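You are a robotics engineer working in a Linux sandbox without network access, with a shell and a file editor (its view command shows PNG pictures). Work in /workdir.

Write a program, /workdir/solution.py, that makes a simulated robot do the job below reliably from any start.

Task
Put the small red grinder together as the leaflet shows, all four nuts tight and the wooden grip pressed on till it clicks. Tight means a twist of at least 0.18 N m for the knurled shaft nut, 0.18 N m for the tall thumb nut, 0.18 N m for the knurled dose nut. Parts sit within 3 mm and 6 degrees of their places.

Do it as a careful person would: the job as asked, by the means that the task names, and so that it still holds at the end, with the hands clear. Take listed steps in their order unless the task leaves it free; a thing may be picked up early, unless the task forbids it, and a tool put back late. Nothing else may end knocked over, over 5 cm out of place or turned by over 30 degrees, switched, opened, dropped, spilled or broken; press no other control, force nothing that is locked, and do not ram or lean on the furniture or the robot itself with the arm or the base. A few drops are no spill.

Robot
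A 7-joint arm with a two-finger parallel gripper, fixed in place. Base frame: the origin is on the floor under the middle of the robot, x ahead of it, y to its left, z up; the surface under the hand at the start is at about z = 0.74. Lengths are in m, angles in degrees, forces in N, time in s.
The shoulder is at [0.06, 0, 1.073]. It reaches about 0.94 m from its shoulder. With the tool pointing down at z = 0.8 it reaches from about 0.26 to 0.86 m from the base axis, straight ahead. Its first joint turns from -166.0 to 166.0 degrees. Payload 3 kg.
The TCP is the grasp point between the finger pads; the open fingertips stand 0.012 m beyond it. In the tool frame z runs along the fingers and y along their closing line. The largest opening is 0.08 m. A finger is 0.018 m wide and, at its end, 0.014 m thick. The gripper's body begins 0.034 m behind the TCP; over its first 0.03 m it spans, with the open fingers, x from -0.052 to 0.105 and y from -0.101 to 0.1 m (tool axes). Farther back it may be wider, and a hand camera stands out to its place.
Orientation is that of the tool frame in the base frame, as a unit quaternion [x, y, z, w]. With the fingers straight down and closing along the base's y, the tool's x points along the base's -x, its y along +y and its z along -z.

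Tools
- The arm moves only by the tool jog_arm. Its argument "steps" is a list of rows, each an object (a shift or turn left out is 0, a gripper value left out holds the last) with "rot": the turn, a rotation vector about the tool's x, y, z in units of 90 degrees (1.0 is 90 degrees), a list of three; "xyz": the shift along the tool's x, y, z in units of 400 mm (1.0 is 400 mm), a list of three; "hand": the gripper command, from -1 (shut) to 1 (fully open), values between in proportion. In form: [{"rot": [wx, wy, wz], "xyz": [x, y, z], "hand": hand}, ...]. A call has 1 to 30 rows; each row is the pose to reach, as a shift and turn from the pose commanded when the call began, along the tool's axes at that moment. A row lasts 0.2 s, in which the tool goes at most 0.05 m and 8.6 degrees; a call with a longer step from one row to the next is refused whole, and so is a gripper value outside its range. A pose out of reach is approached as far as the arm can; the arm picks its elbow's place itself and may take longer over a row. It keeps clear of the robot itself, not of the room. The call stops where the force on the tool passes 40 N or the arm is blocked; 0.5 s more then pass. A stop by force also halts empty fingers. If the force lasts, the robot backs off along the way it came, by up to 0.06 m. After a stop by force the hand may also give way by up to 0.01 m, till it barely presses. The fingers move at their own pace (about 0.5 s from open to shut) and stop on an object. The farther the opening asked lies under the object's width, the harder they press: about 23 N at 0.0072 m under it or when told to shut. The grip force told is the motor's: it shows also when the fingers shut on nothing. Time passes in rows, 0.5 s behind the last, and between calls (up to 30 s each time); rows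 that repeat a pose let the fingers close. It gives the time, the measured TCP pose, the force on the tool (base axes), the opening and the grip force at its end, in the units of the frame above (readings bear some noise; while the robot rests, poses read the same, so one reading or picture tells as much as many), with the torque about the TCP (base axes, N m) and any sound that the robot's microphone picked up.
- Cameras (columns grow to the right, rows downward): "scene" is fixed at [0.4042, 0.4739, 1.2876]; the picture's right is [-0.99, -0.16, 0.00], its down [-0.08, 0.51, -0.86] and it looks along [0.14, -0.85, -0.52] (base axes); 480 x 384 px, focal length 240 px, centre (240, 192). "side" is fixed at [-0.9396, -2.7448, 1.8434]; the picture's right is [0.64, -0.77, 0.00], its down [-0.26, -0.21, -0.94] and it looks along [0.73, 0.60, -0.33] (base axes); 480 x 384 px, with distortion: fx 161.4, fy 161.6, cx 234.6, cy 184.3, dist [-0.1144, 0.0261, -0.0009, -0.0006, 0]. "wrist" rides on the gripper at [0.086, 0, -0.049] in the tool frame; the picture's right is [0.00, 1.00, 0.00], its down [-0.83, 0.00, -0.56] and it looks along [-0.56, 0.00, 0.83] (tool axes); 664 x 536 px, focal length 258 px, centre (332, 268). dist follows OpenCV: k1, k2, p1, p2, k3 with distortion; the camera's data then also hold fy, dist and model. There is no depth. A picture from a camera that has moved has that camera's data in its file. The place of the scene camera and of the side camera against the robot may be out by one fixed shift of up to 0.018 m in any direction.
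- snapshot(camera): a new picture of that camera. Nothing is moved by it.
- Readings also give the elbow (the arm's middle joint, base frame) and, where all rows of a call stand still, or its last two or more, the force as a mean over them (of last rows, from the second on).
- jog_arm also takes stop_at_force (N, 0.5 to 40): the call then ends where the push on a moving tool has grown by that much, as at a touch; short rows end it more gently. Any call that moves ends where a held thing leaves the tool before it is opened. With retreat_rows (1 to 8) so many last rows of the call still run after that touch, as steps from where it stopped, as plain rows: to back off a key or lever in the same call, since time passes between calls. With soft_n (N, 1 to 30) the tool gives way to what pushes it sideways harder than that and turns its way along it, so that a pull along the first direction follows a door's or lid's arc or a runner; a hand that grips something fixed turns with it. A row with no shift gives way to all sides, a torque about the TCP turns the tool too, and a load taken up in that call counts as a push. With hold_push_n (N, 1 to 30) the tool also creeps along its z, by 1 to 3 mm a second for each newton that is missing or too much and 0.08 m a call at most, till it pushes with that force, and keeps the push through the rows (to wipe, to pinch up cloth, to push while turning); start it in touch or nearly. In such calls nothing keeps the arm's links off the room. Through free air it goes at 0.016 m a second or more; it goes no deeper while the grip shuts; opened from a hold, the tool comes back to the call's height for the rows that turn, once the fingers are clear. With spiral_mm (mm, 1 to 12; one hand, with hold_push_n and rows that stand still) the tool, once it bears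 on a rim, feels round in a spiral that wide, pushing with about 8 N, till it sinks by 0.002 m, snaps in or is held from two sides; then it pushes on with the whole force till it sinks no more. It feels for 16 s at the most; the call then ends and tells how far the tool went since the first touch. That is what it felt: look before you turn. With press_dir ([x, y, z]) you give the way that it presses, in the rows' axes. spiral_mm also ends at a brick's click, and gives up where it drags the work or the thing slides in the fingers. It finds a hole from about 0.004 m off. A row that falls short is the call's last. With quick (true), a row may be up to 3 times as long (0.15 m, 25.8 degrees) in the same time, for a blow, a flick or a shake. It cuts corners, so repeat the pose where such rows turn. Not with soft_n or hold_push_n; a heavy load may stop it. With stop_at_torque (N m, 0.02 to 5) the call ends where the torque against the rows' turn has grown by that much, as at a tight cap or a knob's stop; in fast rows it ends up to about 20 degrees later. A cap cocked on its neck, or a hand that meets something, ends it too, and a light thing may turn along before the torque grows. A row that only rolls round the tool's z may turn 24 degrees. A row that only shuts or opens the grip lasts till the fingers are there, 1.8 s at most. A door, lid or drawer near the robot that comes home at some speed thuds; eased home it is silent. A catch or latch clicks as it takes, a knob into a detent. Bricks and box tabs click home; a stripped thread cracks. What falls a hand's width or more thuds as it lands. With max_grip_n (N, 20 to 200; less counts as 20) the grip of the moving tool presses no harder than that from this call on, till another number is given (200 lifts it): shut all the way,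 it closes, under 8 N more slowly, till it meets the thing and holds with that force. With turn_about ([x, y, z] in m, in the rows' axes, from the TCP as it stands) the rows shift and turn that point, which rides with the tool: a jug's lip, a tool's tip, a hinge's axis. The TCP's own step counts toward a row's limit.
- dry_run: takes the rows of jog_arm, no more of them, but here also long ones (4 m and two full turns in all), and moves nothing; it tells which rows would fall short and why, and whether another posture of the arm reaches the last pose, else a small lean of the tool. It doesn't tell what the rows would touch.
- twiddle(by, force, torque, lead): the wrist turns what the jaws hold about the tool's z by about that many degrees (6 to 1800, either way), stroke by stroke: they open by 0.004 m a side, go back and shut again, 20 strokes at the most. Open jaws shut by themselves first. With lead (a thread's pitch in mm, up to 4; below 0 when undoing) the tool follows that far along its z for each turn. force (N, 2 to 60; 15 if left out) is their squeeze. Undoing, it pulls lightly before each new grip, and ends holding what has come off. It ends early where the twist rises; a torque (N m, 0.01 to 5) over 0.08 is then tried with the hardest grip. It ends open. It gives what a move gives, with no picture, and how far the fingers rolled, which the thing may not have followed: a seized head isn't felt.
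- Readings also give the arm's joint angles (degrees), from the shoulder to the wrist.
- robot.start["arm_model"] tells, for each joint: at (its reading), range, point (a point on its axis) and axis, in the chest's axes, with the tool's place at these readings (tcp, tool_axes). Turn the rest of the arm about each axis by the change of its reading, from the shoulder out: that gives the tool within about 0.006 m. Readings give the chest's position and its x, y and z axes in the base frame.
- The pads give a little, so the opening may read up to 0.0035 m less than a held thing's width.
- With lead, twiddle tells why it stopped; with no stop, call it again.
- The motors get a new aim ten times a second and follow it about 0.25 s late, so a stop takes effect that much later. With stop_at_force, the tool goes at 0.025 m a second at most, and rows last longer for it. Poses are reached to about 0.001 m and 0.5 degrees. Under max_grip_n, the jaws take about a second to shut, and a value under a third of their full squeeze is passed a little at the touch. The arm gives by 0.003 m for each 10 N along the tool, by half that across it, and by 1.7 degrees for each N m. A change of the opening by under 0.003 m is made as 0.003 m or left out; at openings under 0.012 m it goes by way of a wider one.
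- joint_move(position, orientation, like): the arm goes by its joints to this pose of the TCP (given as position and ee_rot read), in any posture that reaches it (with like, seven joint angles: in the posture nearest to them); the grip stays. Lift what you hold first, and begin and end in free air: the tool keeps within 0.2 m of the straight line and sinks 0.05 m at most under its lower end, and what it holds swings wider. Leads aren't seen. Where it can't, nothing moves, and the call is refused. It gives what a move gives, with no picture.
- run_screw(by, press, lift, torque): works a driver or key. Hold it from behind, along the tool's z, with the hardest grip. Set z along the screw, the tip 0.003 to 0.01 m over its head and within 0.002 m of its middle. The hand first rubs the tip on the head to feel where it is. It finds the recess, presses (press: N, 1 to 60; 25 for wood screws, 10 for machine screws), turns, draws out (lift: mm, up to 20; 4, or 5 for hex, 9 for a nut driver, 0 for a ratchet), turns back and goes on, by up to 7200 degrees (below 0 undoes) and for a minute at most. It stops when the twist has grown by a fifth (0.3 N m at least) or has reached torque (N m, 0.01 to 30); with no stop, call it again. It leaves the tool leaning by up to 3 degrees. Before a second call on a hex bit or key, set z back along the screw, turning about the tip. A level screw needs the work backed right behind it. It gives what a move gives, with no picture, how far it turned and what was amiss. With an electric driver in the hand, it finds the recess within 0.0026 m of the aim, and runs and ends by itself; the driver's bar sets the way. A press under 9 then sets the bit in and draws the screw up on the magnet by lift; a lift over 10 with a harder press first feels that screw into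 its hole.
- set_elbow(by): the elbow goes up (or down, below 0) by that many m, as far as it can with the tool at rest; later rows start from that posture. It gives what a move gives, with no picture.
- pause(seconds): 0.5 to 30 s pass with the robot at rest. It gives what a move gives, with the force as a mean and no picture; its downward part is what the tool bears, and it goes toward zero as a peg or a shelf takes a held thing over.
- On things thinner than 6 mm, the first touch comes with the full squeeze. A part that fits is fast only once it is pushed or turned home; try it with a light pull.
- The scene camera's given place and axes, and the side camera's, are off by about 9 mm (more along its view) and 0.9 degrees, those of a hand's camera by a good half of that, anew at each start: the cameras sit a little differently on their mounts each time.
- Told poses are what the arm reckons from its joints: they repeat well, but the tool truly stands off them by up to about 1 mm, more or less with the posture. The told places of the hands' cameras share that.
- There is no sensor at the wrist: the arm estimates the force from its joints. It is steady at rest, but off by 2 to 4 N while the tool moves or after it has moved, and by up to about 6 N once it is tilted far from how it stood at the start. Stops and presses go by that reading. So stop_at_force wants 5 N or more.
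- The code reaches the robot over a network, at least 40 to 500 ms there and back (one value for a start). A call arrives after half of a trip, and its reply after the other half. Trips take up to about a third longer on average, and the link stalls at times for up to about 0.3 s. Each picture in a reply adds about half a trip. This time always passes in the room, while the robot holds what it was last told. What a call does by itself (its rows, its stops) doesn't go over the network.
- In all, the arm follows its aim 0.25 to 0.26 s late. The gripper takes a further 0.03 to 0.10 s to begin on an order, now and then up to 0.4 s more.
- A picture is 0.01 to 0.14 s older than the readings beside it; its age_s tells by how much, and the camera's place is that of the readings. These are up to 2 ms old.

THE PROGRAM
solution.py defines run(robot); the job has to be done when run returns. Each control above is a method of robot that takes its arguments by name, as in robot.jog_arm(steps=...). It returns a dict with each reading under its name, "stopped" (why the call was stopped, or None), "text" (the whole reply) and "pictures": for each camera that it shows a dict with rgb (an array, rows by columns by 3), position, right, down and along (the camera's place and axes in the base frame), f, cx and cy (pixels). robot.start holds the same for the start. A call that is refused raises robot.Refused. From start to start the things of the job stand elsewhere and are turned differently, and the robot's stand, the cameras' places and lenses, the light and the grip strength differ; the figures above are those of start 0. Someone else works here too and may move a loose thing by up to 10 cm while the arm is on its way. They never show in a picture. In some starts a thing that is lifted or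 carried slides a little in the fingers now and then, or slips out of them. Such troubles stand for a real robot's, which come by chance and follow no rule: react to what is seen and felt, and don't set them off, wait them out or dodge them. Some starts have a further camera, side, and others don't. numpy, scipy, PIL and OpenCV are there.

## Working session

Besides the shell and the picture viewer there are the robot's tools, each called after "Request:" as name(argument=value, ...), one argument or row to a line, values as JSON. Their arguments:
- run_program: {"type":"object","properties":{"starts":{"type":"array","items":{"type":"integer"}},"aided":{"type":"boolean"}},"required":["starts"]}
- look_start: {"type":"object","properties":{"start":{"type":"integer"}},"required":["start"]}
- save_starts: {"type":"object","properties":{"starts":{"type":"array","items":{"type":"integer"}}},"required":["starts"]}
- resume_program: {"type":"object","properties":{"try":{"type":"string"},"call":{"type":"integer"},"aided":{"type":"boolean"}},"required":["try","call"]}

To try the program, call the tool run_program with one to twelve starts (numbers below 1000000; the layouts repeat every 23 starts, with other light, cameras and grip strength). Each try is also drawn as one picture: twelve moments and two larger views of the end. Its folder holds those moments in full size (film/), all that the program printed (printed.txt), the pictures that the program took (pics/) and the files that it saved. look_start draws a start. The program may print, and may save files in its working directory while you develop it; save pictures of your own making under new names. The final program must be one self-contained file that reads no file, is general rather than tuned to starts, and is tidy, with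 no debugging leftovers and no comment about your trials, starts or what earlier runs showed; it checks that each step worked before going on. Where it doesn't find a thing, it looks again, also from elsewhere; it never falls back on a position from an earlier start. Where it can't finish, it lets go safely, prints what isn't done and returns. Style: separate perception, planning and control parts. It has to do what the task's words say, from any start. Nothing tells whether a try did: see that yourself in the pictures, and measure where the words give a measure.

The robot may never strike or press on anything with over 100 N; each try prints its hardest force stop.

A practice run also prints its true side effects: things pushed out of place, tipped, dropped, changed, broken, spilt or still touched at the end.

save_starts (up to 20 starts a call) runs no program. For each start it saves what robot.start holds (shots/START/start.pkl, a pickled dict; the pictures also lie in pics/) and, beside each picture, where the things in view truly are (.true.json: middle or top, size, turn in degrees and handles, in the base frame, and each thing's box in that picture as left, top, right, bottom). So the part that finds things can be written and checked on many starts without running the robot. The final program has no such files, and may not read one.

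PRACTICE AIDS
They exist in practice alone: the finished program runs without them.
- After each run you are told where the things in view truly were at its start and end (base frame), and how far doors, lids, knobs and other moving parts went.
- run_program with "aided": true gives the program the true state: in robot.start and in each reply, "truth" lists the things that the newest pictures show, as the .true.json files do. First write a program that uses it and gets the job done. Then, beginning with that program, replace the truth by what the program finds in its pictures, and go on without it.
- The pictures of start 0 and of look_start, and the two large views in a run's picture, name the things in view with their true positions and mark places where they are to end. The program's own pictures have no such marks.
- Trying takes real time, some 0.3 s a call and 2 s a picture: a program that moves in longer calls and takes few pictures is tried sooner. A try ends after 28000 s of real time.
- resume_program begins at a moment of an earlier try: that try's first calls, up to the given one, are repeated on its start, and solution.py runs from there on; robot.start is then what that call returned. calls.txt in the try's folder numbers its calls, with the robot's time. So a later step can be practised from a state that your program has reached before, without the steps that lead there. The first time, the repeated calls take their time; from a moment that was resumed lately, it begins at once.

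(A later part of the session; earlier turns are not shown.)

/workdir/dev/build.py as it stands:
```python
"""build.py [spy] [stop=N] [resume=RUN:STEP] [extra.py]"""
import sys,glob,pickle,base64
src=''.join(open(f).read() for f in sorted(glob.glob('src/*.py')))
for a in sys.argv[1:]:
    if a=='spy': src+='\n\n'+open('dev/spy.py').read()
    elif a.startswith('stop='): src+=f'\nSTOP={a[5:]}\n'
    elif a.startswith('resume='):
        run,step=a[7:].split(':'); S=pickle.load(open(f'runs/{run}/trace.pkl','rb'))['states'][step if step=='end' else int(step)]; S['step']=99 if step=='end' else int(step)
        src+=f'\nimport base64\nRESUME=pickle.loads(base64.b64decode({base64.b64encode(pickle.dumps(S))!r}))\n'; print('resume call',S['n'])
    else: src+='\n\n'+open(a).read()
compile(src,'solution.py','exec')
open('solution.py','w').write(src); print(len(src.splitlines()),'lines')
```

```bash
cd /workdir && cat src/d_find.py src/d_gone.py; sed -n 1,20p src/e_chain.py
```

```text
class Chart:
    """A level grid of cells, onto which pictures are laid flat."""

    def __init__(self, pose, low, high, cell):
        self.pose = pose @ frame((low[0], low[1], 0))
        self.cell = cell
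        self.size = tuple(int((top - bottom) / cell) + 1 for bottom, top in zip(low, high))

    def place(self, column, row):
        return apply(self.pose, np.stack([column, row, 0 * row], axis=-1) * self.cell)

    def window(self, middle, reach):
        """The part of the chart about a point, and the slices of its cells."""
        middle = apply(inverse(self.pose), middle)[:2]
        low = np.clip((middle - reach) // self.cell, 0, np.array(self.size) - 8).astype(int)
        high = np.clip((middle + reach) // self.cell, low + 8, self.size).astype(int)
        return (Chart(self.pose, low * self.cell, (high - 0.5) * self.cell, self.cell),
                (slice(low[1], high[1]), slice(low[0], high[0])))

    def lay(self, view, image, height):
        """The image as it would lie on the plane at that height over the chart."""
        placed = inverse(view.camera) @ shifted(self.pose, height * Z)
        plane = np.c_[placed[:3, :2] * self.cell, placed[:3, 3]]
        flat = cv2.warpPerspective(image, view.lens @ plane, self.size, flags=cv2.INTER_LINEAR | cv2.WARP_INVERSE_MAP)
        flat[plane[2, 0] * np.arange(self.size[0]) + plane[2, 1] * np.arange(self.size[1])[:, None] < -plane[2, 2]] = 0
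        return flat

    def ring_score(self, view, radius, height):
        """For each cell, how much of a circle of that radius and height shows around it."""
        grain = grain_field(self.lay(view, view.tones, height)) * self.lay(view, view.clear, height)[..., None]
        reach = int(radius / self.cell) + 3
        rows, columns = np.mgrid[-reach:reach + 1, -reach:reach + 1]
        band = np.exp(-(np.hypot(rows, columns) - radius / self.cell) ** 2)
        kernel = band / band.sum() * np.exp(2j * np.arctan2(rows, columns))
        return sum(cv2.filter2D(layer, -1, np.float32(weights), borderType=cv2.BORDER_CONSTANT)
                   for layer, weights in zip(cv2.split(grain), (kernel.real, kernel.imag)))

    def peaks(self, score, count, apart):
        """The places of the best scores that lie so far apart and come near the very best."""
        score, least = score.copy(), 0.35 * score.max()
        for _ in range(count):
            _, best, _, (column, row) = cv2.minMaxLoc(score)
            if best <= least:
                return
            cv2.circle(score, (column, row), int(apart / self.cell), -9, -1)
            yield self.place(column, row)


def support(shape, pose, view, screens=(), spacing=3.0):
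    """How well the picture bears out each visible edge point of the shape, from -1 to 1."""
    _, pixels, normals = visible_outline(view, shape, pose, screens, spacing)
    return (sample(view.grain, pixels) * doubled(normals)).sum(axis=1)


def mean_support(shape, pose, views, screens=(), spacing=3.0):
    edges = np.concatenate([support(shape, pose, view, screens, spacing) for view in views])
    return edges.sum() / (len(edges) + 10)


def find_body(view):
    """The grinder's pose, if the view shows its round top and the doser beside it."""
    chart = Chart(frame(TABLE * Z), (-0.4, -0.9), (0.9, 0.9), 2 * MM)
    best, found = 0.4, None
    for place in chart.peaks(chart.ring_score(view, 66.8 * MM, 145 * MM), 4, 20 * MM):
        guesses = np.array([frame(place, turn(Z * yaw * DEG)) for yaw in range(0, 360, 3)])
        scores = sweep(BODY.shape, guesses, [view], 6 * MM)
        pose = fit(BODY.shape, guesses[scores.argmax()], [view], np.r_[6 * MM, 6 * MM, 5 * MM, 0, 0, 3 * DEG],
                   (5, 4, 3, 2, 1.5))
        edges = support(BODY.shape, pose, view)
        if edges.sum() / (len(edges) + 60) > best:
            best, found = edges.sum() / (len(edges) + 60), pose
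    return found


def find_easels(body, views):
    """The two easels behind the grinder: the leaflet's faces it, the other is seen from behind."""
    found = []
    for place, yaw in (((-200, 340, 0), 0), ((-420, -120, 0), 180)):
        pose = body @ frame(np.array(place) * MM, turn(Z * yaw * DEG))
        for shift, count, swing in ((9 * MM, 11, 2 * DEG), (3 * MM, 4, 0.5 * DEG)):
            guesses = neighbours(pose, shift, count, np.arange(-6, 7) * swing)
            pose = guesses[sweep(EASEL.shape, guesses, views, shift, [(BODY.shape, body)]).argmax()]
        found.append(Thing(EASEL, pose))
    return found


def neighbours(pose, step, count, yaws):
    """The pose shifted over a level grid and turned about the upright through its origin."""
    ticks = np.arange(-count, count + 1) * step
    poses = np.array([frame(pose[:3, 3], turn(Z * yaw) @ pose[:3, :3]) for yaw in yaws]).repeat(len(ticks) ** 2, axis=0)
    poses[:, :2, 3] += np.tile(list(itertools.product(ticks, ticks)), (len(yaws), 1))
    return poses


def sweep(shape, poses, views, blur, screens=(), eye=10 * Z):
    """How well the views bear out the shape's outline, as it shows from the eye, at each of many like poses."""
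    middle = poses[len(poses) // 2]
    points, ways = shape.outline(apply(inverse(middle), eye), max(shape.span / 8, 2.5 * MM))
    points, ways = np.float32(np.c_[points, np.ones(len(points))].T), np.float32(ways.T)
    scores = np.zeros(len(poses))
    for view in views:
        distance = np.linalg.norm(apply(middle, shape.middle) - view.camera[:3, 3])
        blurry = cv2.GaussianBlur(view.grain * view.uncovered(screens)[..., None], (0, 0),
                                  0.5 * blur * view.focal / distance)
        for some in batches(len(poses), 500):
            onto = np.float32(view.lens @ (inverse(view.camera) @ poses[some])[:, :3])
            u, v, depth = (onto @ points).transpose(1, 0, 2)
            du, dv, deeper = (onto[..., :3] @ ways).transpose(1, 0, 2)
            u, v = u / np.maximum(depth, 1e-3), v / np.maximum(depth, 1e-3)
            du, dv = du - u * deeper, dv - v * deeper
            grain = sample(blurry, np.dstack([u, v]))
            match = (grain[..., 0] * (dv * dv - du * du) - grain[..., 1] * 2 * du * dv) / (du * du + dv * dv + 1e-9)
            scores[some] += (match * (depth > 0)).mean(axis=1)
    return scores


class Search:
    """Looks for things on a part of the table in a set of views."""

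    def __init__(self, body, views, low=TOP_LOW, high=TOP_HIGH):
        self.body = body
        self.views = views
        self.chart = Chart(body, low, high, 1.6 * MM)

    def promise(self, kind, rest, known):
        """For each cell, how much it looks like the place of such a thing at that rest."""
        masks = [(thing.shape, thing.pose) for thing in known
                 if thing.kind.tint == kind.tint or thing.shape.high[2] > 40 * MM]
        height = apply(rest, kind.shape.middle)[2]
        first, second = np.zeros((2,) + self.chart.size[::-1], np.float32)
        for view in self.views:
            chart, cells = self.chart.window(view.camera[:3, 3] + 0.2 * view.camera[:3, 2], 0.27)
            tint = chart.lay(view, view.tint(kind.tint, self.body) * view.uncovered(masks), height) / np.float32(255)
            score = blurred(tint, 0.45 * kind.shape.span / chart.cell)
            rings = [chart.ring_score(view, radius, z) for radius, z in top_circles(kind, rest) if score.max() > 0.1]
            if rings:
                score *= 0.15 + np.mean(rings, axis=0)
            second[cells] = np.maximum(second[cells], np.minimum(first[cells], score))
            first[cells] = np.maximum(first[cells], score)
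        return first + second

    def best_views(self, shape, pose, screens, count=3, share=0.3):
        """The views that show the most of the shape, and from the nearest."""
        points = apply(pose, shape.skin(shape.span / 2))
        merits = []
        for view in self.views:
            seen = view.shows(view.project(points))
            seen[seen] = ~screened(points[seen], view.camera[:3, 3], screens)
            merits.append(seen.mean() ** 3 / max(np.linalg.norm(view.camera[:3, 3] - points.mean(axis=0)), 3 * shape.span) ** 2)
        return [self.views[index] for index in np.argsort(merits)[::-1][:count] if merits[index] > share * max(merits) > 0]

    def examine(self, kind, rest, place, known):
        """Fits the thing about a place; gives its score and pose."""
        shape = kind.shape
        screens = [(thing.shape, thing.pose) for thing in known if thing.shape.high[2] > 25 * MM]
        views = self.best_views(shape, frame(place) @ rest, screens)
        if not views:
            return 0.0, None
        lying = abs(rest[2, 2]) < 0.7
        folds = 1 if lying else kind.folds
        step = max(shape.span / 14, 1.5 * MM) * (1.4 if lying else 1)
        yaws = np.arange(0, 360 / folds, 10 if lying else 6) * DEG if folds else [0]
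        beneath = [thing.shape.solids[0].bounds()[1][2] for thing in known if thing.shape.high[2] < 25 * MM
                   and thing.shape.distance(apply(inverse(thing.pose), place + MM * Z)) < 6 * MM]
        guesses = np.vstack([neighbours(frame(place + lift * Z), step, 4, yaws) @ rest
                             for lift in [0] + [share * max(beneath) for share in (0.5, 1) if beneath]])
        pose = guesses[sweep(shape, guesses, views, step).argmax()]
        pose = settle(kind, pose, views, screens, step, (3, 2.5, 2, 1.5))
        if not kind.holds:
            pose = self.by_brackets(kind, pose, screens)
        if any(overlap(shape, pose, thing) > 0.4 for thing in known):
            return 0.0, None
        return likeness(kind, pose, views, self.body, screens), pose

    def by_brackets(self, kind, pose, screens):
        """A fixture's pose, slid and turned till its brackets match too; its long or round middle matches anyhow."""
        views = self.best_views(kind.shape, pose, screens, 6, 0.1)
        for steps in ([(0, shift * MM, 0) for shift in range(-36, 37, 3)], [(0, 0, yaw * DEG) for yaw in range(-90, 90, 2)]) * 2:
            pose = max((pose @ frame((x, y, 0), turn(Z * yaw)) for x, y, yaw in steps),
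                       key=lambda guess: sum(support(kind.shape, guess, view).sum() for view in views))
        return settle(kind, pose, views, screens, 2 * MM, (3, 2, 1.5))

    def find(self, kind, known):
        """The score and pose of the best match of that kind apart from the known things."""
        best = 0.0, None
        for rest in map(kind.resting, (0, 85, 180)[:1 + kind.rolls + (kind.rolls > kind.reversible)]):
            for place in self.chart.peaks(self.promise(kind, rest, known), 4, 0.7 * kind.shape.span):
                match = self.examine(kind, rest, place, known)
                best = max(best, match, key=lambda entry: entry[0])
                if match[0] > 0.7:
                    break
        return best


def settle(kind, pose, views, screens, doubt, reaches):
    """Fits a thing that is at rest: standing flat, lying, or leaning on something."""
    lying, leaning = abs(pose[2, 2]) < 0.7, abs(pose[2, 2]) < 0.999
    slopes = (6, 5 * bool(kind.folds)) if lying else (3, 3) if leaning else (0.7, 0.7)
    spread = np.r_[doubt, doubt, (3 if kind.rolls or leaning else 0.7) * MM, np.radians([*slopes, 5 * bool(lying or kind.folds)])]
    return fit(kind.shape, pose, views, spread, reaches, screens, [turn(Z * (heading(pose[:3, 2]) + np.pi / 2))] * 2)


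def best_spin(kind, pose, views, screens=()):
    """The pose turned about the thing's own axis to where its lugs, vanes or blades show best."""
    if kind not in SPINNERS:
        return pose
    marks = Shape(*(solid for solid in kind.shape.solids if isinstance(solid, Block)))
    spins = np.arange(-180, 180, 2.5 * kind.folds) / kind.folds
    poses = [pose @ frame(rotation=turn(Z * spin * DEG)) for spin in spins]
    scores = [mean_support(marks, spun, views, [(kind.shape, spun), *screens], 1.5) for spun in poses]
    return poses[np.argmax(scores + 0.06 * (spins == 0))]


def best_lie(kind, pose, views, screens):
    """The pose of a lying thing, looked for more widely, since it may have rolled a little."""
    if abs(pose[2, 2]) > 0.7 or len(views) < 2:
        return pose
    middle = frame(apply(pose, kind.shape.middle))
    guesses = neighbours(middle, 1.5 * MM, 5, np.arange(-30, 31, 6) * DEG) @ inverse(middle) @ pose
    rolled = settle(kind, guesses[sweep(kind.shape, guesses, views, 1.5 * MM, screens).argmax()], views, screens, 2 * MM, (4, 3, 2, 1.5))
    gain = mean_support(kind.shape, rolled, views, screens) - mean_support(kind.shape, pose, views, screens)
    return rolled if gain > 0.08 else pose


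def facing(pose, views, screens):
    """The housing's pose, turned by half a turn if the red arrow on its shoulder shows that it faces the other way."""
    votes = 0.0
    for view, side in itertools.product(views, (1, -1)):
        points = apply(pose, side * 31 * MM * level(np.radians([0, 22, -22])).T + 34.3 * MM * Z)
        pixels = view.project(points)
        if view.shows(pixels).all() and not screened(points, view.camera[:3, 3], [(HOUSING.shape, pose), *screens]).any():
            redness = np.log(sample(view.rgb, pixels) + 8.0) @ [1, -1, 0]
            votes += side * (redness[0] - redness[1:].max() - 0.19)
    return pose @ frame(rotation=turn(Z * np.pi * (votes < -0.1)))


def blurred(image, width):
    shrink = max(1, int(width / 4))
    small = cv2.resize(image, None, fx=1 / shrink, fy=1 / shrink, interpolation=cv2.INTER_AREA)
    return cv2.resize(cv2.GaussianBlur(small, (0, 0), width / shrink, borderType=cv2.BORDER_CONSTANT), image.shape[::-1])


def top_circles(kind, rest):
    """The radii and heights of the level circles that show from above at that rest."""
    if abs(rest[2, 2]) < 0.9:
        return []
    end = int(rest[2, 2] > 0)
    circles = [(radii[end], solid.z[end]) for solid in kind.shape.solids
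               if isinstance(solid, Round) and not solid.at.any() and "bt"[end] in solid.rims
               for radii in (solid.radius, solid.bore) if radii[end] > 0]
    return [(radius, apply(rest, z * Z)[2]) for radius, z in circles]


def overlap(shape, pose, thing):
    """The share of the shape's surface that lies within the thing or on its surface."""
    if np.linalg.norm(apply(pose, shape.middle) - thing.middle) > shape.span + thing.shape.span:
        return 0.0
    return np.mean(thing.shape.distance(apply(inverse(thing.pose) @ pose, shape.skin(shape.span / 5))) < 0.7 * MM)


def likeness(kind, pose, views, body, screens=()):
    """How well edges, colour and texture in the views bear out such a thing at that pose; about 1 at best."""
    edges, inside, outside, texture = [], [], [], []
    for view in views:
        edges.append(support(kind.shape, pose, view, screens))
        tint = view.tint(kind.tint, body) / np.float32(255)
        silhouette = view.paint(np.zeros_like(view.clear), kind.shape, pose)
        free = view.uncovered(screens) > 0
        inside.append(tint[(silhouette > 0) & free])
        outside.append(tint[(cv2.dilate(silhouette, np.ones((7, 7))) > silhouette) & free])
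        lines = np.zeros_like(silhouette)
        lines[tuple(np.round(visible_outline(view, kind.shape, pose, (), 1.0)[1]).astype(int).T[::-1])] = 1
        texture.append(np.linalg.norm(view.grain[(silhouette > cv2.dilate(lines, np.ones((3, 3)))) & free], axis=1))
    edge, inside, outside, texture = (np.concatenate(values).sum() / (len(np.concatenate(values)) + 5)
                                      for values in (edges, inside, outside, texture))
    score = edge * (1 + 0.5 * (inside - outside)) * min(1.0, inside / 0.45)
    return score * np.interp(texture, *kind.textures[int(pose[2, 2] < 0)])

def directions(step):
    """Slopes and headings of directions that lie about a step apart all over the sphere."""
    return [(slope, azimuth) for slope in np.linspace(0, np.pi, round(np.pi / step) + 1) for azimuth in
            np.linspace(0, 2 * np.pi, max(1, round(2 * np.pi * np.sin(slope) / step)), endpoint=False)]


@functools.lru_cache(maxsize=None)
def aspects(kind):
    """Rotations for all the ways in which a thing can lie; sides to see it from, and its outline from each."""
    spins = np.arange(0, 360 / kind.folds, 30 if kind.folds < 6 else 20) * DEG if kind.folds else [0]
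    rotations = np.array([turn(Z * azimuth) @ turn(Y * slope) @ turn(Z * spin)
                          for slope, azimuth in directions(15 * DEG) for spin in spins])
    sides = np.array([np.sin(slope) * level(azimuth) + np.cos(slope) * Z for slope, azimuth in directions(12 * DEG)])
    shape, outlines = kind.shape, []
    for side in sides:
        points, ways = shape.outline(shape.middle + 0.25 * side, shape.span / 16)
        outlines.append(np.array([points - shape.middle, ways])[:, np.linspace(0, len(points) - 1, 64).astype(int)])
    return rotations, sides, np.array(outlines)


class Rummage(Search):
    """Looks for a thing that has fallen, and may lie any way up and on or against anything."""

    def __init__(self, body, views, kind, known):
        super().__init__(body, views)
        self.kind = kind
        self.known = [thing for thing in known if thing.kind is not NEXT_TABLE]
        self.screens = [(thing.shape, thing.pose) for thing in self.known
                        if thing.shape.high[2] > 25 * MM and thing.kind is not GLASS]

    def unexplained(self, view):
        """The picture's edges, less those of the known things."""
        explained = 1 - view.uncovered([(thing.shape, thing.pose) for thing in self.known if thing.loose or thing.kind is EASEL])
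        for thing in self.known:
            others = [screen for screen in self.screens if screen[1] is not thing.pose]
            explained[tuple(np.round(visible_outline(view, thing.shape, thing.pose, others, 1.5)[1]).astype(int).T[::-1])] = 1
        return np.linalg.norm(view.grain, axis=2) * (1 - cv2.dilate(explained, np.ones((5, 5))))

    def tinted(self, view):
        """How well each pixel or a neighbour has its colour, from 0 to 1."""
        return cv2.dilate(view.tint(self.kind.tint, self.body), np.ones((5, 5))) * view.clear / np.float32(255)

    def perches(self):
        """Points at which its middle may be: a little over the table or over a known thing."""
        span = self.kind.shape.span
        step = max(span / 5, 5 * MM)
        cells = np.mgrid[TOP_LOW[0]:TOP_HIGH[0]:step, TOP_LOW[1]:TOP_HIGH[1]:step, 0:1].reshape(3, -1).T
        floors = np.vstack([apply(self.body, cells)] + [apply(thing.pose, thing.shape.skin(step))
                                                        for thing in self.known if thing.kind is not EASEL])
        points = np.vstack([floors + share * span * Z for share in (0.3, 0.7)])
        points = points[np.unique(np.round(points / step), axis=0, return_index=True)[1]]
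        return points[BODY.shape.distance(apply(inverse(self.body), points)) > 2 * MM]

    def traces(self, count):
        """The places about which the views show the most of its colour and of unexplained edges."""
        points, span = self.perches(), self.kind.shape.span
        alike = [(thing.shape, thing.pose) for thing in self.known if thing.kind.tint == self.kind.tint]
        sums, weights = np.zeros((2, len(points)))
        for view in self.views:
            bare = view.uncovered(alike) * np.float32(0.15 * (self.kind.tint != "steel"))
            signs = (np.maximum(0, self.unexplained(view) - 0.3) + bare) * self.tinted(view)
            summed = cv2.integral(signs * view.over_table(self.body))
            pixels, size = view.project(points), span * view.focal / np.linalg.norm(points - view.camera[:3, 3], axis=1)
            seen = view.shows(pixels)
            seen[seen] = ~screened(points[seen], view.camera[:3, 3], self.screens)
            for share in (0.45, 0.85):
                (left, top), (right, bottom) = (np.clip(pixels[seen] + 1 + side * share * size[seen, None], 0,
                                                        view.clear.shape[::-1]).astype(int).T for side in (-1, 1))
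                inside = summed[bottom, right] - summed[bottom, left] - summed[top, right] + summed[top, left]
                sums[seen] += np.sqrt(np.maximum(inside, 0)) / share / span
            weights[seen] += size[seen] / span
        scores, places = sums / (weights + 800), []
        for _ in range(count):
            places.append(points[scores.argmax()])
            scores[np.linalg.norm(points - places[-1], axis=1) < max(span, 20 * MM)] = 0
        return places

    def guesses(self, middle, step, views, count):
        """Poses within three steps of a place that the views bear out, the best first, no two alike."""
        shape, (rotations, sides, outlines) = self.kind.shape, aspects(self.kind)
        grid = np.array(list(itertools.product(range(-3, 4), repeat=3)))
        places = middle + step * grid[np.linalg.norm(grid, axis=1) < 3.5]
        scores = np.zeros((len(places), len(rotations)))
        for view in views:
            eye = view.camera[:3, 3] - middle
            points, ways = outlines[(eye @ rotations @ sides.T).argmax(axis=1)].swapaxes(0, 1) @ rotations.swapaxes(1, 2)
            pixels = view.project(middle + points)
            along = np.float32(doubled(unit(view.project(middle + points + 1e-4 * ways) - pixels)))
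            along -= 0.7 * along.mean(axis=1, keepdims=True)
            hidden = screened(middle + points[:, ::4].reshape(-1, 3), view.camera[:3, 3], self.screens)
            along *= ~hidden.reshape(len(points), -1, 1).repeat(4, axis=1)
            grain = cv2.GaussianBlur(view.grain * self.tinted(view)[..., None], (0, 0),
                                     0.5 * step * view.focal / np.linalg.norm(eye))
            for row, shift in zip(scores, view.project(places) - view.project(middle)):
                row -= np.einsum("ijk,ijk->i", sample(grain, np.float32(pixels + shift)), along)
        depths = (rotations[:, 2] @ (shape.skin(shape.span / 5) - shape.middle).T).min(axis=1)
        scores[places[:, 2:] + depths < TABLE - step - 0.1 * shape.span] = -np.inf
        for _ in range(count):
            place, best = np.unravel_index(scores.argmax(), scores.shape)
            yield frame(places[place] - rotations[best] @ shape.middle, rotations[best])
            scores[:, rotations[:, :, 2] @ rotations[best, :, 2] > 0.9] = -np.inf

    def refine(self, pose, views):
        """Fits a rough pose; gives the pose, its score and how much of the views' edges it explains."""
        kind, shape = self.kind, self.kind.shape
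        spread = np.r_[[shape.span / 8] * 3, 8 * DEG, 8 * DEG, 8 * DEG * bool(kind.folds)]
        pose = fit(shape, pose, views, spread, (7, 5, 4, 3, 2), self.screens, (np.eye(3), pose[:3, :3]))
        if kind.folds:
            pose = max((pose @ frame(rotation=turn(Z * spin * DEG)) for spin in range(0, 360 // kind.folds, 6)),
                       key=lambda spun: mean_support(shape, spun, views))
        pose = fit(shape, pose, views, spread, (4, 3, 2, 1.5), self.screens, (np.eye(3), pose[:3, :3]))
        score = likeness(kind, pose, views, self.body, self.screens) * self.poise(pose)
        return pose, score, sum(support(shape, pose, view, self.screens).sum() for view in views)

    def poise(self, pose):
        """How well the table and the known things would bear it at that pose: 0 if it floats or reaches into them."""
        points = apply(pose, self.kind.shape.skin(2 * MM))
        gaps = np.min([points[:, 2] - TABLE] + [thing.shape.distance(apply(inverse(thing.pose), points))
                                                for thing in self.known], axis=0)
        sunk = points[:, 2].min() < TABLE - 5 * MM or np.mean(gaps < -2 * MM) > 0.08 or np.mean(gaps < 0.7 * MM) > 0.5
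        overboard = (np.abs(apply(inverse(self.body) @ pose, self.kind.centre)[:2]) > TOP_HIGH).any()
        if sunk or overboard or gaps.min() > 4 * MM:
            return 0.0
        feet = cv2.convexHull(np.float32(points[gaps < max(0.0, gaps.min()) + 2.5 * MM, :2] / MM))
        inside = cv2.pointPolygonTest(feet, tuple(apply(pose, self.kind.centre)[:2] / MM), True)
        return float(np.interp(inside, (-8, -2), (0.65, 1)))

    def match(self, place):
        """The score and pose of the best match about a place."""
        shape, found = self.kind.shape, []
        for step in np.maximum(shape.span / np.array([6, 12]), 2 * MM):
            views = self.best_views(shape, frame(place - shape.middle), self.screens)
            if not views:
                return 0.0, None
            guesses = list(self.guesses(place, step, views, 3))
            found += [self.refine(pose, views) for pose in guesses]
            pose, score, _ = max(found, key=lambda entry: entry[1] * entry[2])
            place = apply(pose if score > 0.4 else guesses[0], shape.middle)
        return score, pose

    def suspects(self):
        """The few best matches that lie apart, the best first."""
        found = []
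        for score, pose in sorted(map(self.match, self.traces(7)), key=lambda entry: -entry[0]):
            thing = Thing(self.kind, pose, loose=True) if score > 0.17 else None
            if thing and all(np.linalg.norm(thing.middle - other.middle) > 15 * MM for other in found):
                found.append(thing)
        return found[:3]


# ======================================================================================
# Planning
# ======================================================================================

class Chain:
    """The arm's kinematics, for many postures at once."""

    def __init__(self, start):
        model = start["arm_model"]
        chest = frame(start["chest position"], np.array(start["chest axes"], float).T)
        self.rest = np.radians(model["at"])
        self.low, self.high = np.radians(model["range"]).T
        self.middle = (self.low + self.high) / 2
        self.points = apply(chest, model["point"])
        self.axes = unit(np.array(model["axis"]) @ chest[:3, :3].T)
        self.tool = chest @ frame(model["tcp"], Rotation.from_matrix(np.array(model["tool_axes"]).T).as_matrix())
        self.shoulder = self.points[1]
        self.cross = np.array([np.cross(np.eye(3), axis) for axis in self.axes])
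```

```bash
cd /workdir && python3 dev/build.py spy && df -h /workdir | tail -1 && rm -rf runs/026*/pics runs/027*/pics
```

```text
3011 lines
/dev/vda        252G  4.8G   77G   6% /
```

Request:
run_program(
  starts=[161,162,163,164,165,166,168,169,170,171,172,173],
)

```text
start 161: the program ran to its end; ended at 2853 s after 992 calls; force stops 0; side effects: none; picture: runs/032_start161/film.png
truly, at the start (base frame, m): burr carrier middle [0.608, -0.125, 0.747], turned 149.0 degrees; burr ring middle [0.589, 0.141, 0.744], turned 45.0 degrees; coil spring middle [0.673, 0.119, 0.747], turned -70.0 degrees; burr housing middle [0.786, 0.099, 0.765], turned -153.0 degrees; amber hopper middle [0.663, -0.304, 0.789], turned -133.0 degrees; finger guard middle [0.83, -0.153, 0.778], turned -142.0 degrees; large hopper lid middle [0.498, -0.509, 0.755], turned 138.0 degrees; doser star middle [0.447, -0.035, 0.75], turned 35.0 degrees; dose plate middle [0.332, -0.395, 0.747], turned -131.0 degrees; doser sweeper middle [0.143, -0.379, 0.746], turned -155.0 degrees; doser glass middle [0.322, -0.662, 0.779], turned 105.0 degrees; small doser lid middle [0.057, -0.482, 0.755], turned -107.0 degrees; grounds tray middle [0.258, -0.302, 0.748], turned -132.0 degrees; tall thumb nut middle [0.562, -0.184, 0.752], turned 13.0 degrees; tall thumb nut middle [0.63, 0.19, 0.751], turned -114.0 degrees; knurled dose nut middle [0.26, -0.562, 0.749], turned -152.0 degrees
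truly, at the end (base frame, m): coil spring middle [0.566, -0.249, 0.896], turned -107.0 degrees; coil spring middle [0.488, -0.324, 0.896], turned 51.0 degrees; burr housing middle [0.527, -0.287, 0.912], turned -135.0 degrees; amber hopper middle [0.527, -0.287, 0.973], turned -88.0 degrees; large hopper lid middle [0.528, -0.288, 1.031], turned -127.0 degrees; doser glass middle [0.447, -0.206, 0.879], turned -135.0 degrees; small doser lid middle [0.448, -0.208, 0.927], turned -72.0 degrees; grounds tray middle [0.43, -0.19, 0.764], turned 45.0 degrees; tall thumb nut middle [0.565, -0.248, 0.932], turned 27.0 degrees; tall thumb nut middle [0.489, -0.325, 0.932], turned 80.0 degrees; wooden lever grip middle [0.384, -0.271, 0.849], turned -119.0 degrees

start 162: the program ran to its end; ended at 1088 s after 445 calls; force stops 0; side effects: none; picture: runs/032_start162/film.png
truly, at the start (base frame, m): burr carrier middle [0.497, 0.696, 0.747], turned -40.0 degrees; burr ring middle [0.309, 0.453, 0.744], turned 27.0 degrees; coil spring middle [0.227, 0.422, 0.761], turned -146.0 degrees; burr housing middle [0.229, 0.678, 0.765], turned -153.0 degrees; amber hopper middle [0.39, 0.554, 0.789], turned 46.0 degrees; finger guard middle [0.211, 0.818, 0.778], turned 54.0 degrees; large hopper lid middle [0.67, 0.395, 0.755], turned -46.0 degrees; doser star middle [0.54, 0.068, 0.75], turned 124.0 degrees; dose plate middle [0.565, 0.608, 0.747], turned 1.0 degrees; doser sweeper middle [0.596, 0.252, 0.746], turned -161.0 degrees; doser glass middle [0.742, 0.297, 0.779], turned -37.0 degrees; small doser lid middle [0.681, 0.1, 0.755], turned -134.0 degrees; grounds tray middle [0.487, 0.183, 0.748], turned 137.0 degrees; knurled shaft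 nut middle [0.011, 0.626, 0.747], turned -139.0 degrees; tall thumb nut middle [0.107, 0.467, 0.753], turned 23.0 degrees; tall thumb nut middle [0.244, 0.463, 0.753], turned 147.0 degrees
truly, at the end (base frame, m): burr carrier middle [0.511, 0.432, 0.906], turned -6.0 degrees; burr ring middle [0.309, 0.453, 0.744], turned 27.0 degrees; coil spring middle [0.09, 0.69, 0.751], turned 19.0 degrees; coil spring middle [0.227, 0.422, 0.761], turned -146.0 degrees; burr housing middle [0.229, 0.678, 0.765], turned -153.0 degrees; amber hopper middle [0.39, 0.554, 0.789], turned 46.0 degrees; finger guard middle [0.211, 0.818, 0.778], turned 54.0 degrees; large hopper lid middle [0.67, 0.395, 0.755], turned -46.0 degrees; doser star middle [0.54, 0.068, 0.75], turned 124.0 degrees; dose plate middle [0.246, 0.561, 0.747], turned -51.0 degrees; doser glass middle [0.742, 0.297, 0.779], turned -37.0 degrees; small doser lid middle [0.681, 0.1, 0.755], turned -134.0 degrees; grounds tray middle [0.487, 0.183, 0.748], turned 137.0 degrees; knurled shaft nut middle [0.011, 0.626, 0.747], turned -139.0 degrees; tall thumb nut middle [0.107, 0.467, 0.753], turned 23.0 degrees; tall thumb nut middle [0.244, 0.463, 0.753], turned 147.0 degrees
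not done burr carrier

start 163: the program ran to its end; ended at 2391 s after 897 calls; force stops 0; side effects: none; picture: runs/032_start163/film.png
truly, at the start (base frame, m): burr carrier middle [0.465, 0.543, 0.747], turned -65.0 degrees; burr ring middle [0.179, 0.741, 0.744], turned 167.0 degrees; burr housing middle [0.066, 0.78, 0.765], turned 52.0 degrees; amber hopper middle [0.333, 0.612, 0.789], turned -111.0 degrees; finger guard middle [0.211, 0.531, 0.778], turned 122.0 degrees; large hopper lid middle [0.551, 0.386, 0.755], turned 54.0 degrees; doser star middle [0.413, 0.324, 0.75], turned -8.0 degrees; dose plate middle [0.503, 0.222, 0.747], turned 162.0 degrees; doser sweeper middle [0.562, 0.177, 0.746], turned 44.0 degrees; doser glass middle [0.638, 0.259, 0.779], turned -113.0 degrees; small doser lid middle [0.629, 0.051, 0.755], turned 68.0 degrees; grounds tray middle [0.345, 0.152, 0.748], turned -127.0 degrees; knurled shaft nut middle [0.16, 0.586, 0.747], turned 160.0 degrees; tall thumb nut middle [0.282, 0.707, 0.753], turned -1.0 degrees; tall thumb nut middle [0.103, 0.497, 0.759], turned 63.0 degrees; knurled dose nut middle [0.143, 0.329, 0.749], turned 5.0 degrees
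truly, at the end (base frame, m): coil spring middle [0.395, 0.419, 0.896], turned -88.0 degrees; burr housing middle [0.357, 0.456, 0.912], turned -45.0 degrees; amber hopper middle [0.358, 0.456, 0.973], turned -87.0 degrees; large hopper lid middle [0.357, 0.456, 1.031], turned -1.0 degrees; doser glass middle [0.277, 0.375, 0.879], turned -45.0 degrees; small doser lid middle [0.278, 0.377, 0.927], turned 92.0 degrees; grounds tray middle [0.261, 0.359, 0.764], turned -45.0 degrees; tall thumb nut middle [0.395, 0.418, 0.932], turned 9.0 degrees; tall thumb nut middle [0.319, 0.494, 0.932], turned 109.0 degrees; wooden lever grip middle [0.341, 0.313, 0.849], turned -28.0 degrees

start 164: the program ran to its end; ended at 2408 s after 917 calls; force stops 0; side effects: none; picture: runs/032_start164/film.png
truly, at the start (base frame, m): burr carrier middle [0.624, 0.549, 0.747], turned -81.0 degrees; burr ring middle [0.695, 0.317, 0.744], turned 70.0 degrees; coil spring middle [0.707, 0.609, 0.751], turned 88.0 degrees; burr housing middle [0.555, 0.422, 0.765], turned -178.0 degrees; amber hopper middle [0.531, 0.312, 0.789], turned 179.0 degrees; finger guard middle [0.76, 0.477, 0.778], turned -52.0 degrees; large hopper lid middle [0.676, -0.038, 0.755], turned -61.0 degrees; doser star middle [0.772, 0.168, 0.75], turned 106.0 degrees; dose plate middle [0.528, -0.126, 0.747], turned 129.0 degrees; doser sweeper middle [0.525, -0.275, 0.746], turned 86.0 degrees; doser glass middle [0.668, -0.271, 0.779], turned -115.0 degrees; small doser lid middle [0.418, -0.292, 0.755], turned -139.0 degrees; grounds tray middle [0.475, 0.014, 0.748], turned 115.0 degrees; knurled shaft nut middle [0.45, 0.626, 0.747], turned 10.0 degrees; tall thumb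 nut middle [0.44, 0.584, 0.751], turned -81.0 degrees; tall thumb nut middle [0.705, 0.391, 0.753], turned 107.0 degrees
truly, at the end (base frame, m): coil spring middle [0.626, 0.116, 0.896], turned 45.0 degrees; burr housing middle [0.626, 0.169, 0.912], turned -90.0 degrees; amber hopper middle [0.626, 0.169, 0.973], turned -8.0 degrees; large hopper lid middle [0.626, 0.169, 1.031], turned -111.0 degrees; doser glass middle [0.512, 0.17, 0.879], turned -90.0 degrees; small doser lid middle [0.514, 0.17, 0.927], turned -79.0 degrees; grounds tray middle [0.489, 0.169, 0.764], turned 90.0 degrees; tall thumb nut middle [0.625, 0.116, 0.932], turned -22.0 degrees; tall thumb nut middle [0.625, 0.224, 0.932], turned 115.0 degrees; wooden lever grip middle [0.513, 0.08, 0.849], turned -116.0 degrees

start 165: the program ran to its end; ended at 2214 s after 816 calls; force stops 0; side effects: none; picture: runs/032_start165/film.png
truly, at the start (base frame, m): burr carrier middle [0.294, 0.535, 0.747], turned -133.0 degrees; burr ring middle [-0.055, 0.674, 0.744], turned -1.0 degrees; burr housing middle [0.18, 0.605, 0.765], turned -117.0 degrees; amber hopper middle [0.494, 0.578, 0.789], turned 104.0 degrees; finger guard middle [0.4, 0.686, 0.778], turned -53.0 degrees; large hopper lid middle [0.568, 0.347, 0.755], turned 36.0 degrees; doser star middle [0.477, 0.279, 0.75], turned -45.0 degrees; dose plate middle [0.619, 0.226, 0.747], turned -61.0 degrees; doser sweeper middle [0.523, 0.164, 0.746], turned 65.0 degrees; doser glass middle [0.726, 0.175, 0.779], turned 137.0 degrees; small doser lid middle [0.675, 0.0, 0.755], turned 33.0 degrees; grounds tray middle [0.41, 0.194, 0.748], turned -47.0 degrees; knurled shaft nut middle [0.302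, 0.74, 0.747], turned 37.0 degrees; tall thumb nut middle [0.015, 0.62, 0.753], turned 174.0 degrees; tall thumb nut middle [0.181, 0.382, 0.753], turned 96.0 degrees; knurled dose nut middle [0.608, 0.119, 0.749], turned -120.0 degrees
truly, at the end (base frame, m): coil spring middle [0.466, 0.418, 0.896], turned 153.0 degrees; burr housing middle [0.428, 0.457, 0.912], turned -45.0 degrees; amber hopper middle [0.428, 0.457, 0.973], turned 159.0 degrees; large hopper lid middle [0.428, 0.457, 1.031], turned -29.0 degrees; doser glass middle [0.348, 0.376, 0.879], turned -44.0 degrees; small doser lid middle [0.349, 0.377, 0.927], turned 79.0 degrees; grounds tray middle [0.332, 0.359, 0.764], turned 135.0 degrees; tall thumb nut middle [0.466, 0.418, 0.932], turned 4.0 degrees; tall thumb nut middle [0.389, 0.494, 0.932], turned -19.0 degrees; wooden lever grip middle [0.412, 0.313, 0.849], turned -11.0 degrees

start 166: the program ran to its end; ended at 2567 s after 858 calls; force stops 0; side effects: none; picture: runs/032_start166/film.png
truly, at the start (base frame, m): burr carrier middle [0.208, 0.34, 0.747], turned -10.0 degrees; burr ring middle [0.52, 0.561, 0.744], turned 136.0 degrees; coil spring middle [0.088, 0.813, 0.751], turned 177.0 degrees; coil spring middle [0.08, 0.416, 0.751], turned -71.0 degrees; burr housing middle [0.157, 0.7, 0.765], turned 94.0 degrees; amber hopper middle [0.349, 0.554, 0.79], turned 141.0 degrees; finger guard middle [0.381, 0.74, 0.778], turned -5.0 degrees; large hopper lid middle [0.592, 0.374, 0.755], turned 152.0 degrees; doser star middle [0.502, 0.255, 0.75], turned -62.0 degrees; dose plate middle [0.566, 0.18, 0.747], turned -56.0 degrees; doser sweeper middle [0.825, 0.221, 0.746], turned -70.0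 degrees; doser glass middle [0.725, 0.277, 0.779], turned 148.0 degrees; small doser lid middle [0.691, 0.022, 0.755], turned -140.0 degrees; grounds tray middle [0.435, 0.15, 0.748], turned -45.0 degrees; knurled shaft nut middle [-0.053, 0.694, 0.747], turned 3.0 degrees; tall thumb nut middle [0.047, 0.655, 0.753], turned 40.0 degrees
truly, at the end (base frame, m): burr housing middle [0.428, 0.457, 0.912], turned -45.0 degrees; amber hopper middle [0.429, 0.456, 0.973], turned 146.0 degrees; large hopper lid middle [0.429, 0.456, 1.031], turned 87.0 degrees; dose plate middle [0.349, 0.377, 0.867], turned 59.0 degrees; doser glass middle [0.348, 0.376, 0.879], turned -45.0 degrees; small doser lid middle [0.349, 0.377, 0.927], turned -95.0 degrees; grounds tray middle [0.332, 0.359, 0.764], turned 135.0 degrees; tall thumb nut middle [0.466, 0.418, 0.932], turned 13.0 degrees; wooden lever grip middle [0.412, 0.313, 0.849], turned -55.0 degrees

start 168: the program ran to its end; ended at 2420 s after 792 calls; force stops 0; side effects: none; picture: runs/032_start168/film.png
truly, at the start (base frame, m): burr carrier middle [0.571, 0.487, 0.747], turned 19.0 degrees; burr ring middle [0.792, 0.369, 0.744], turned 167.0 degrees; coil spring middle [0.353, 0.307, 0.751], turned 141.0 degrees; coil spring middle [0.479, 0.328, 0.751], turned 173.0 degrees; burr housing middle [0.487, 0.625, 0.765], turned 140.0 degrees; amber hopper middle [0.655, 0.32, 0.792], turned -90.0 degrees; finger guard middle [0.771, 0.181, 0.778], turned -88.0 degrees; large hopper lid middle [0.68, -0.032, 0.755], turned -27.0 degrees; doser star middle [0.537, -0.02, 0.75], turned -85.0 degrees; dose plate middle [0.611, -0.358, 0.747], turned -8.0 degrees; doser sweeper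 middle [0.563, -0.224, 0.746], turned -9.0 degrees; doser glass middle [0.699, -0.186, 0.779], turned 124.0 degrees; small doser lid middle [0.51, -0.397, 0.755], turned 4.0 degrees; grounds tray middle [0.424, -0.073, 0.748], turned -88.0 degrees; knurled shaft nut middle [0.803, 0.296, 0.747], turned -126.0 degrees; tall thumb nut middle [0.717, 0.415, 0.753], turned -61.0 degrees
truly, at the end (base frame, m): coil spring middle [0.626, 0.066, 0.896], turned 142.0 degrees; burr housing middle [0.626, 0.12, 0.912], turned -90.0 degrees; amber hopper middle [0.626, 0.12, 0.973], turned -110.0 degrees; large hopper lid middle [0.625, 0.12, 1.031], turned -77.0 degrees; dose plate middle [0.513, 0.12, 0.867], turned 102.0 degrees; doser glass middle [0.511, 0.12, 0.879], turned -89.0 degrees; small doser lid middle [0.514, 0.12, 0.927], turned 65.0 degrees; grounds tray middle [0.489, 0.119, 0.764], turned 90.0 degrees; tall thumb nut middle [0.625, 0.066, 0.932], turned -35.0 degrees; tall thumb nut middle [0.625, 0.174, 0.932], turned -54.0 degrees; wooden lever grip middle [0.513, 0.03, 0.849], turned -99.0 degrees

start 169: the program ran to its end; ended at 2841 s after 980 calls; force stops 0; side effects: none; picture: runs/032_start169/film.png
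truly, at the start (base frame, m): burr carrier middle [0.299, 0.773, 0.747], turned -10.0 degrees; burr ring middle [-0.074, 0.627, 0.744], turned -40.0 degrees; coil spring middle [0.304, 0.516, 0.751], turned -101.0 degrees; burr housing middle [0.199, 0.693, 0.765], turned 23.0 degrees; amber hopper middle [0.367, 0.605, 0.79], turned 34.0 degrees; finger guard middle [0.227, 0.496, 0.778], turned -117.0 degrees; large hopper lid middle [0.661, 0.29, 0.755], turned -147.0 degrees; doser star middle [0.546, 0.525, 0.75], turned -47.0 degrees; dose plate middle [0.629, -0.033, 0.747], turned -128.0 degrees; doser sweeper middle [0.598, 0.172, 0.746], turned -3.0 degrees; doser glass middle [0.705, 0.103, 0.779], turned 163.0 degrees; small doser lid middle [0.537, 0.066, 0.755], turned -65.0 degrees; grounds tray middle [0.414, 0.215, 0.748], turned -52.0 degrees; knurled shaft nut middle [0.156, 0.583, 0.747], turned 43.0 degrees; tall thumb nut middle [0.179, 0.362, 0.751], turned 27.0 degrees; tall thumb nut middle [0.082, 0.761, 0.753], turned -51.0 degrees
truly, at the end (base frame, m): burr ring middle [0.428, 0.456, 0.897], turned -106.0 degrees; coil spring middle [0.466, 0.418, 0.896], turned -165.0 degrees; burr housing middle [0.428, 0.456, 0.912], turned -45.0 degrees; amber hopper middle [0.428, 0.457, 0.973], turned 40.0 degrees; finger guard middle [0.428, 0.456, 0.975], turned -142.0 degrees; large hopper lid middle [0.428, 0.458, 1.031], turned -120.0 degrees; doser star middle [0.349, 0.377, 0.85], turned -164.0 degrees; dose plate middle [0.349, 0.377, 0.867], turned 38.0 degrees; doser glass middle [0.347, 0.376, 0.879], turned -47.0 degrees; small doser lid middle [0.349, 0.378, 0.927], turned -25.0 degrees; grounds tray middle [0.332, 0.359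, 0.764], turned 135.0 degrees; tall thumb nut middle [0.389, 0.494, 0.932], turned 158.0 degrees; tall thumb nut middle [0.466, 0.418, 0.932], turned 22.0 degrees; wooden lever grip middle [0.412, 0.313, 0.849], turned -57.0 degrees

start 170: the program ran to its end; ended at 2786 s after 936 calls; force stops 0; side effects: none; picture: runs/032_start170/film.png
truly, at the start (base frame, m): burr carrier middle [0.257, 0.364, 0.747], turned 60.0 degrees; burr ring middle [0.417, 0.581, 0.744], turned 33.0 degrees; burr housing middle [0.436, 0.738, 0.765], turned -88.0 degrees; amber hopper middle [0.466, 0.399, 0.789], turned -61.0 degrees; finger guard middle [0.622, 0.688, 0.778], turned -61.0 degrees; large hopper lid middle [0.478, 0.08, 0.755], turned -1.0 degrees; doser star middle [0.639, 0.228, 0.75], turned 170.0 degrees; dose plate middle [0.388, -0.041, 0.747], turned 172.0 degrees; doser sweeper middle [0.545, 0.173, 0.746], turned -169.0 degrees; doser glass middle [0.528, -0.143, 0.779], turned 27.0 degrees; small doser lid middle [0.332, -0.2, 0.755], turned -142.0 degrees; grounds tray middle [0.3, 0.106, 0.748], turned -89.0 degrees; tall thumb nut middle [0.211, 0.197, 0.753], turned 178.0 degrees; knurled dose nut middle [0.458, -0.053, 0.749], turned 13.0 degrees; wooden lever grip middle [0.61, 0.484, 0.751], turned 101.0 degrees; leaflet middle [0.768, -0.053, 0.873], turned -87.0 degrees
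truly, at the end (base frame, m): burr housing middle [0.475, 0.27, 0.912], turned -91.0 degrees; amber hopper middle [0.475, 0.27, 0.973], turned -112.0 degrees; finger guard middle [0.475, 0.269, 0.975], turned -7.0 degrees; large hopper lid middle [0.475, 0.27, 1.031], turned 49.0 degrees; doser star middle [0.363, 0.27, 0.85], turned -30.0 degrees; dose plate middle [0.363, 0.27, 0.867], turned -42.0 degrees; doser glass middle [0.361, 0.269, 0.879], turned -90.0 degrees; small doser lid middle [0.363, 0.27, 0.927], turned -53.0 degrees; grounds tray middle [0.338, 0.269, 0.764], turned 90.0 degrees; tall thumb nut middle [0.475, 0.216, 0.932], turned -56.0 degrees; wooden lever grip middle [0.363, 0.18, 0.849], turned -45.0 degrees

start 171: the program ran to its end; ended at 2196 s after 853 calls; force stops 0; side effects: none; picture: runs/032_start171/film.png
truly, at the start (base frame, m): burr carrier middle [0.581, 0.559, 0.747], turned 109.0 degrees; burr ring middle [0.35, 0.412, 0.744], turned 155.0 degrees; coil spring middle [0.45, 0.45, 0.751], turned 72.0 degrees; burr housing middle [0.363, 0.804, 0.765], turned -115.0 degrees; amber hopper middle [0.478, 0.659, 0.789], turned -160.0 degrees; finger guard middle [0.194, 0.596, 0.778], turned -113.0 degrees; large hopper lid middle [0.757, 0.287, 0.755], turned 8.0 degrees; doser star middle [0.353, 0.27, 0.75], turned 15.0 degrees; dose plate middle [0.672, 0.182, 0.747], turned 109.0 degrees; doser sweeper middle [0.779, 0.092, 0.746], turned 121.0 degrees; doser glass middle [0.86, 0.136, 0.779], turned -35.0 degrees; small doser lid middle [0.757, -0.065, 0.755], turned -125.0 degrees; grounds tray middle [0.522, 0.142, 0.748], turned 118.0 degrees; knurled shaft nut middle [0.407,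 0.473, 0.747], turned 114.0 degrees; tall thumb nut middle [0.352, 0.534, 0.753], turned -1.0 degrees; tall thumb nut middle [0.295, 0.468, 0.753], turned -73.0 degrees
truly, at the end (base frame, m): coil spring middle [0.608, 0.347, 0.896], turned 28.0 degrees; burr housing middle [0.57, 0.385, 0.912], turned -45.0 degrees; amber hopper middle [0.57, 0.386, 0.973], turned 175.0 degrees; large hopper lid middle [0.57, 0.386, 1.031], turned -37.0 degrees; doser star middle [0.49, 0.306, 0.85], turned -165.0 degrees; dose plate middle [0.49, 0.307, 0.867], turned -56.0 degrees; doser glass middle [0.489, 0.305, 0.879], turned -44.0 degrees; small doser lid middle [0.49, 0.307, 0.927], turned -80.0 degrees; grounds tray middle [0.472, 0.29, 0.764], turned 135.0 degrees; tall thumb nut middle [0.531, 0.424, 0.932], turned 112.0 degrees; tall thumb nut middle [0.607, 0.347, 0.932], turned 40.0 degrees; wooden lever grip middle [0.554, 0.243, 0.849], turned -37.0 degrees

start 172: the program ran to its end; ended at 2392 s after 831 calls; force stops 0; side effects: none; picture: runs/032_start172/film.png
truly, at the start (base frame, m): burr carrier middle [0.188, 0.731, 0.747], turned 160.0 degrees; burr ring middle [0.109, 0.655, 0.744], turned 96.0 degrees; coil spring middle [0.204, 0.374, 0.751], turned 118.0 degrees; coil spring middle [0.205, 0.662, 0.751], turned 59.0 degrees; burr housing middle [0.026, 0.784, 0.765], turned 48.0 degrees; amber hopper middle [0.375, 0.665, 0.789], turned 134.0 degrees; finger guard middle [0.269, 0.802, 0.778], turned 93.0 degrees; large hopper lid middle [0.627, 0.387, 0.755], turned -26.0 degrees; doser star middle [0.288, 0.227, 0.75], turned -98.0 degrees; dose plate middle [0.577, 0.218, 0.747], turned 43.0 degrees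; doser sweeper middle [0.57, 0.126, 0.746], turned -136.0 degrees; doser glass middle [0.77, 0.168, 0.779], turned 54.0 degrees; small doser lid middle [0.611, 0.043, 0.755], turned -109.0 degrees; grounds tray middle [0.447, 0.27, 0.748], turned -49.0 degrees; knurled shaft nut middle [-0.02, 0.537, 0.747], turned 17.0 degrees; tall thumb nut middle [0.252, 0.529, 0.753], turned -119.0 degrees
truly, at the end (base frame, m): coil spring middle [0.466, 0.418, 0.896], turned 33.0 degrees; burr housing middle [0.429, 0.456, 0.912], turned -45.0 degrees; amber hopper middle [0.428, 0.456, 0.973], turned 119.0 degrees; large hopper lid middle [0.428, 0.456, 1.031], turned 68.0 degrees; doser glass middle [0.347, 0.376, 0.879], turned -45.0 degrees; small doser lid middle [0.349, 0.377, 0.927], turned -64.0 degrees; grounds tray middle [0.332, 0.359, 0.764], turned -45.0 degrees; tall thumb nut middle [0.466, 0.418, 0.932], turned 10.0 degrees; tall thumb nut middle [0.39, 0.494, 0.932], turned 1.0 degrees; wooden lever grip middle [0.412, 0.313, 0.849], turned -12.0 degrees

start 173: the program ran to its end; ended at 2204 s after 840 calls; force stops 0; side effects: none; picture: runs/032_start173/film.png
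truly, at the start (base frame, m): burr carrier middle [0.393, 0.095, 0.747], turned -27.0 degrees; burr ring middle [0.751, 0.346, 0.744], turned -21.0 degrees; coil spring middle [0.353, 0.294, 0.751], turned 98.0 degrees; coil spring middle [0.576, 0.259, 0.751], turned -179.0 degrees; burr housing middle [0.605, 0.38, 0.765], turned -90.0 degrees; amber hopper middle [0.724, 0.202, 0.789], turned 57.0 degrees; finger guard middle [0.748, 0.479, 0.778], turned -17.0 degrees; large hopper lid middle [0.671, -0.13, 0.755], turned -102.0 degrees; doser star middle [0.549, -0.13, 0.75], turned -83.0 degrees; dose plate middle [0.673, -0.363, 0.747], turned 54.0 degrees; doser sweeper middle [0.564, -0.478, 0.746], turned 147.0 degrees; doser glass middle [0.696, -0.258, 0.779], turned -87.0 degrees; small doser lid middle [0.495, -0.304, 0.755], turned 119.0 degrees; grounds tray middle [0.43, -0.16, 0.748], turned -90.0 degrees; knurled shaft nut middle [0.534, 0.168, 0.747], turned 157.0 degrees; tall thumb nut middle [0.534, 0.484, 0.753], turned -70.0 degrees
truly, at the end (base frame, m): coil spring middle [0.626, 0.073, 0.896], turned 99.0 degrees; coil spring middle [0.625, -0.034, 0.896], turned 121.0 degrees; burr housing middle [0.626, 0.02, 0.912], turned -90.0 degrees; amber hopper middle [0.626, 0.02, 0.973], turned 37.0 degrees; large hopper lid middle [0.626, 0.02, 1.031], turned -123.0 degrees; dose plate middle [0.513, 0.02, 0.867], turned -107.0 degrees; doser glass middle [0.511, 0.019, 0.879], turned -91.0 degrees; small doser lid middle [0.513, 0.02, 0.927], turned 140.0 degrees; grounds tray middle [0.489, 0.019, 0.764], turned -90.0 degrees; tall thumb nut middle [0.625, -0.034, 0.932], turned -43.0 degrees; tall thumb nut middle [0.625, 0.074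, 0.932], turned -22.0 degrees; wooden lever grip middle [0.513, -0.07, 0.849], turned -102.0 degrees
```

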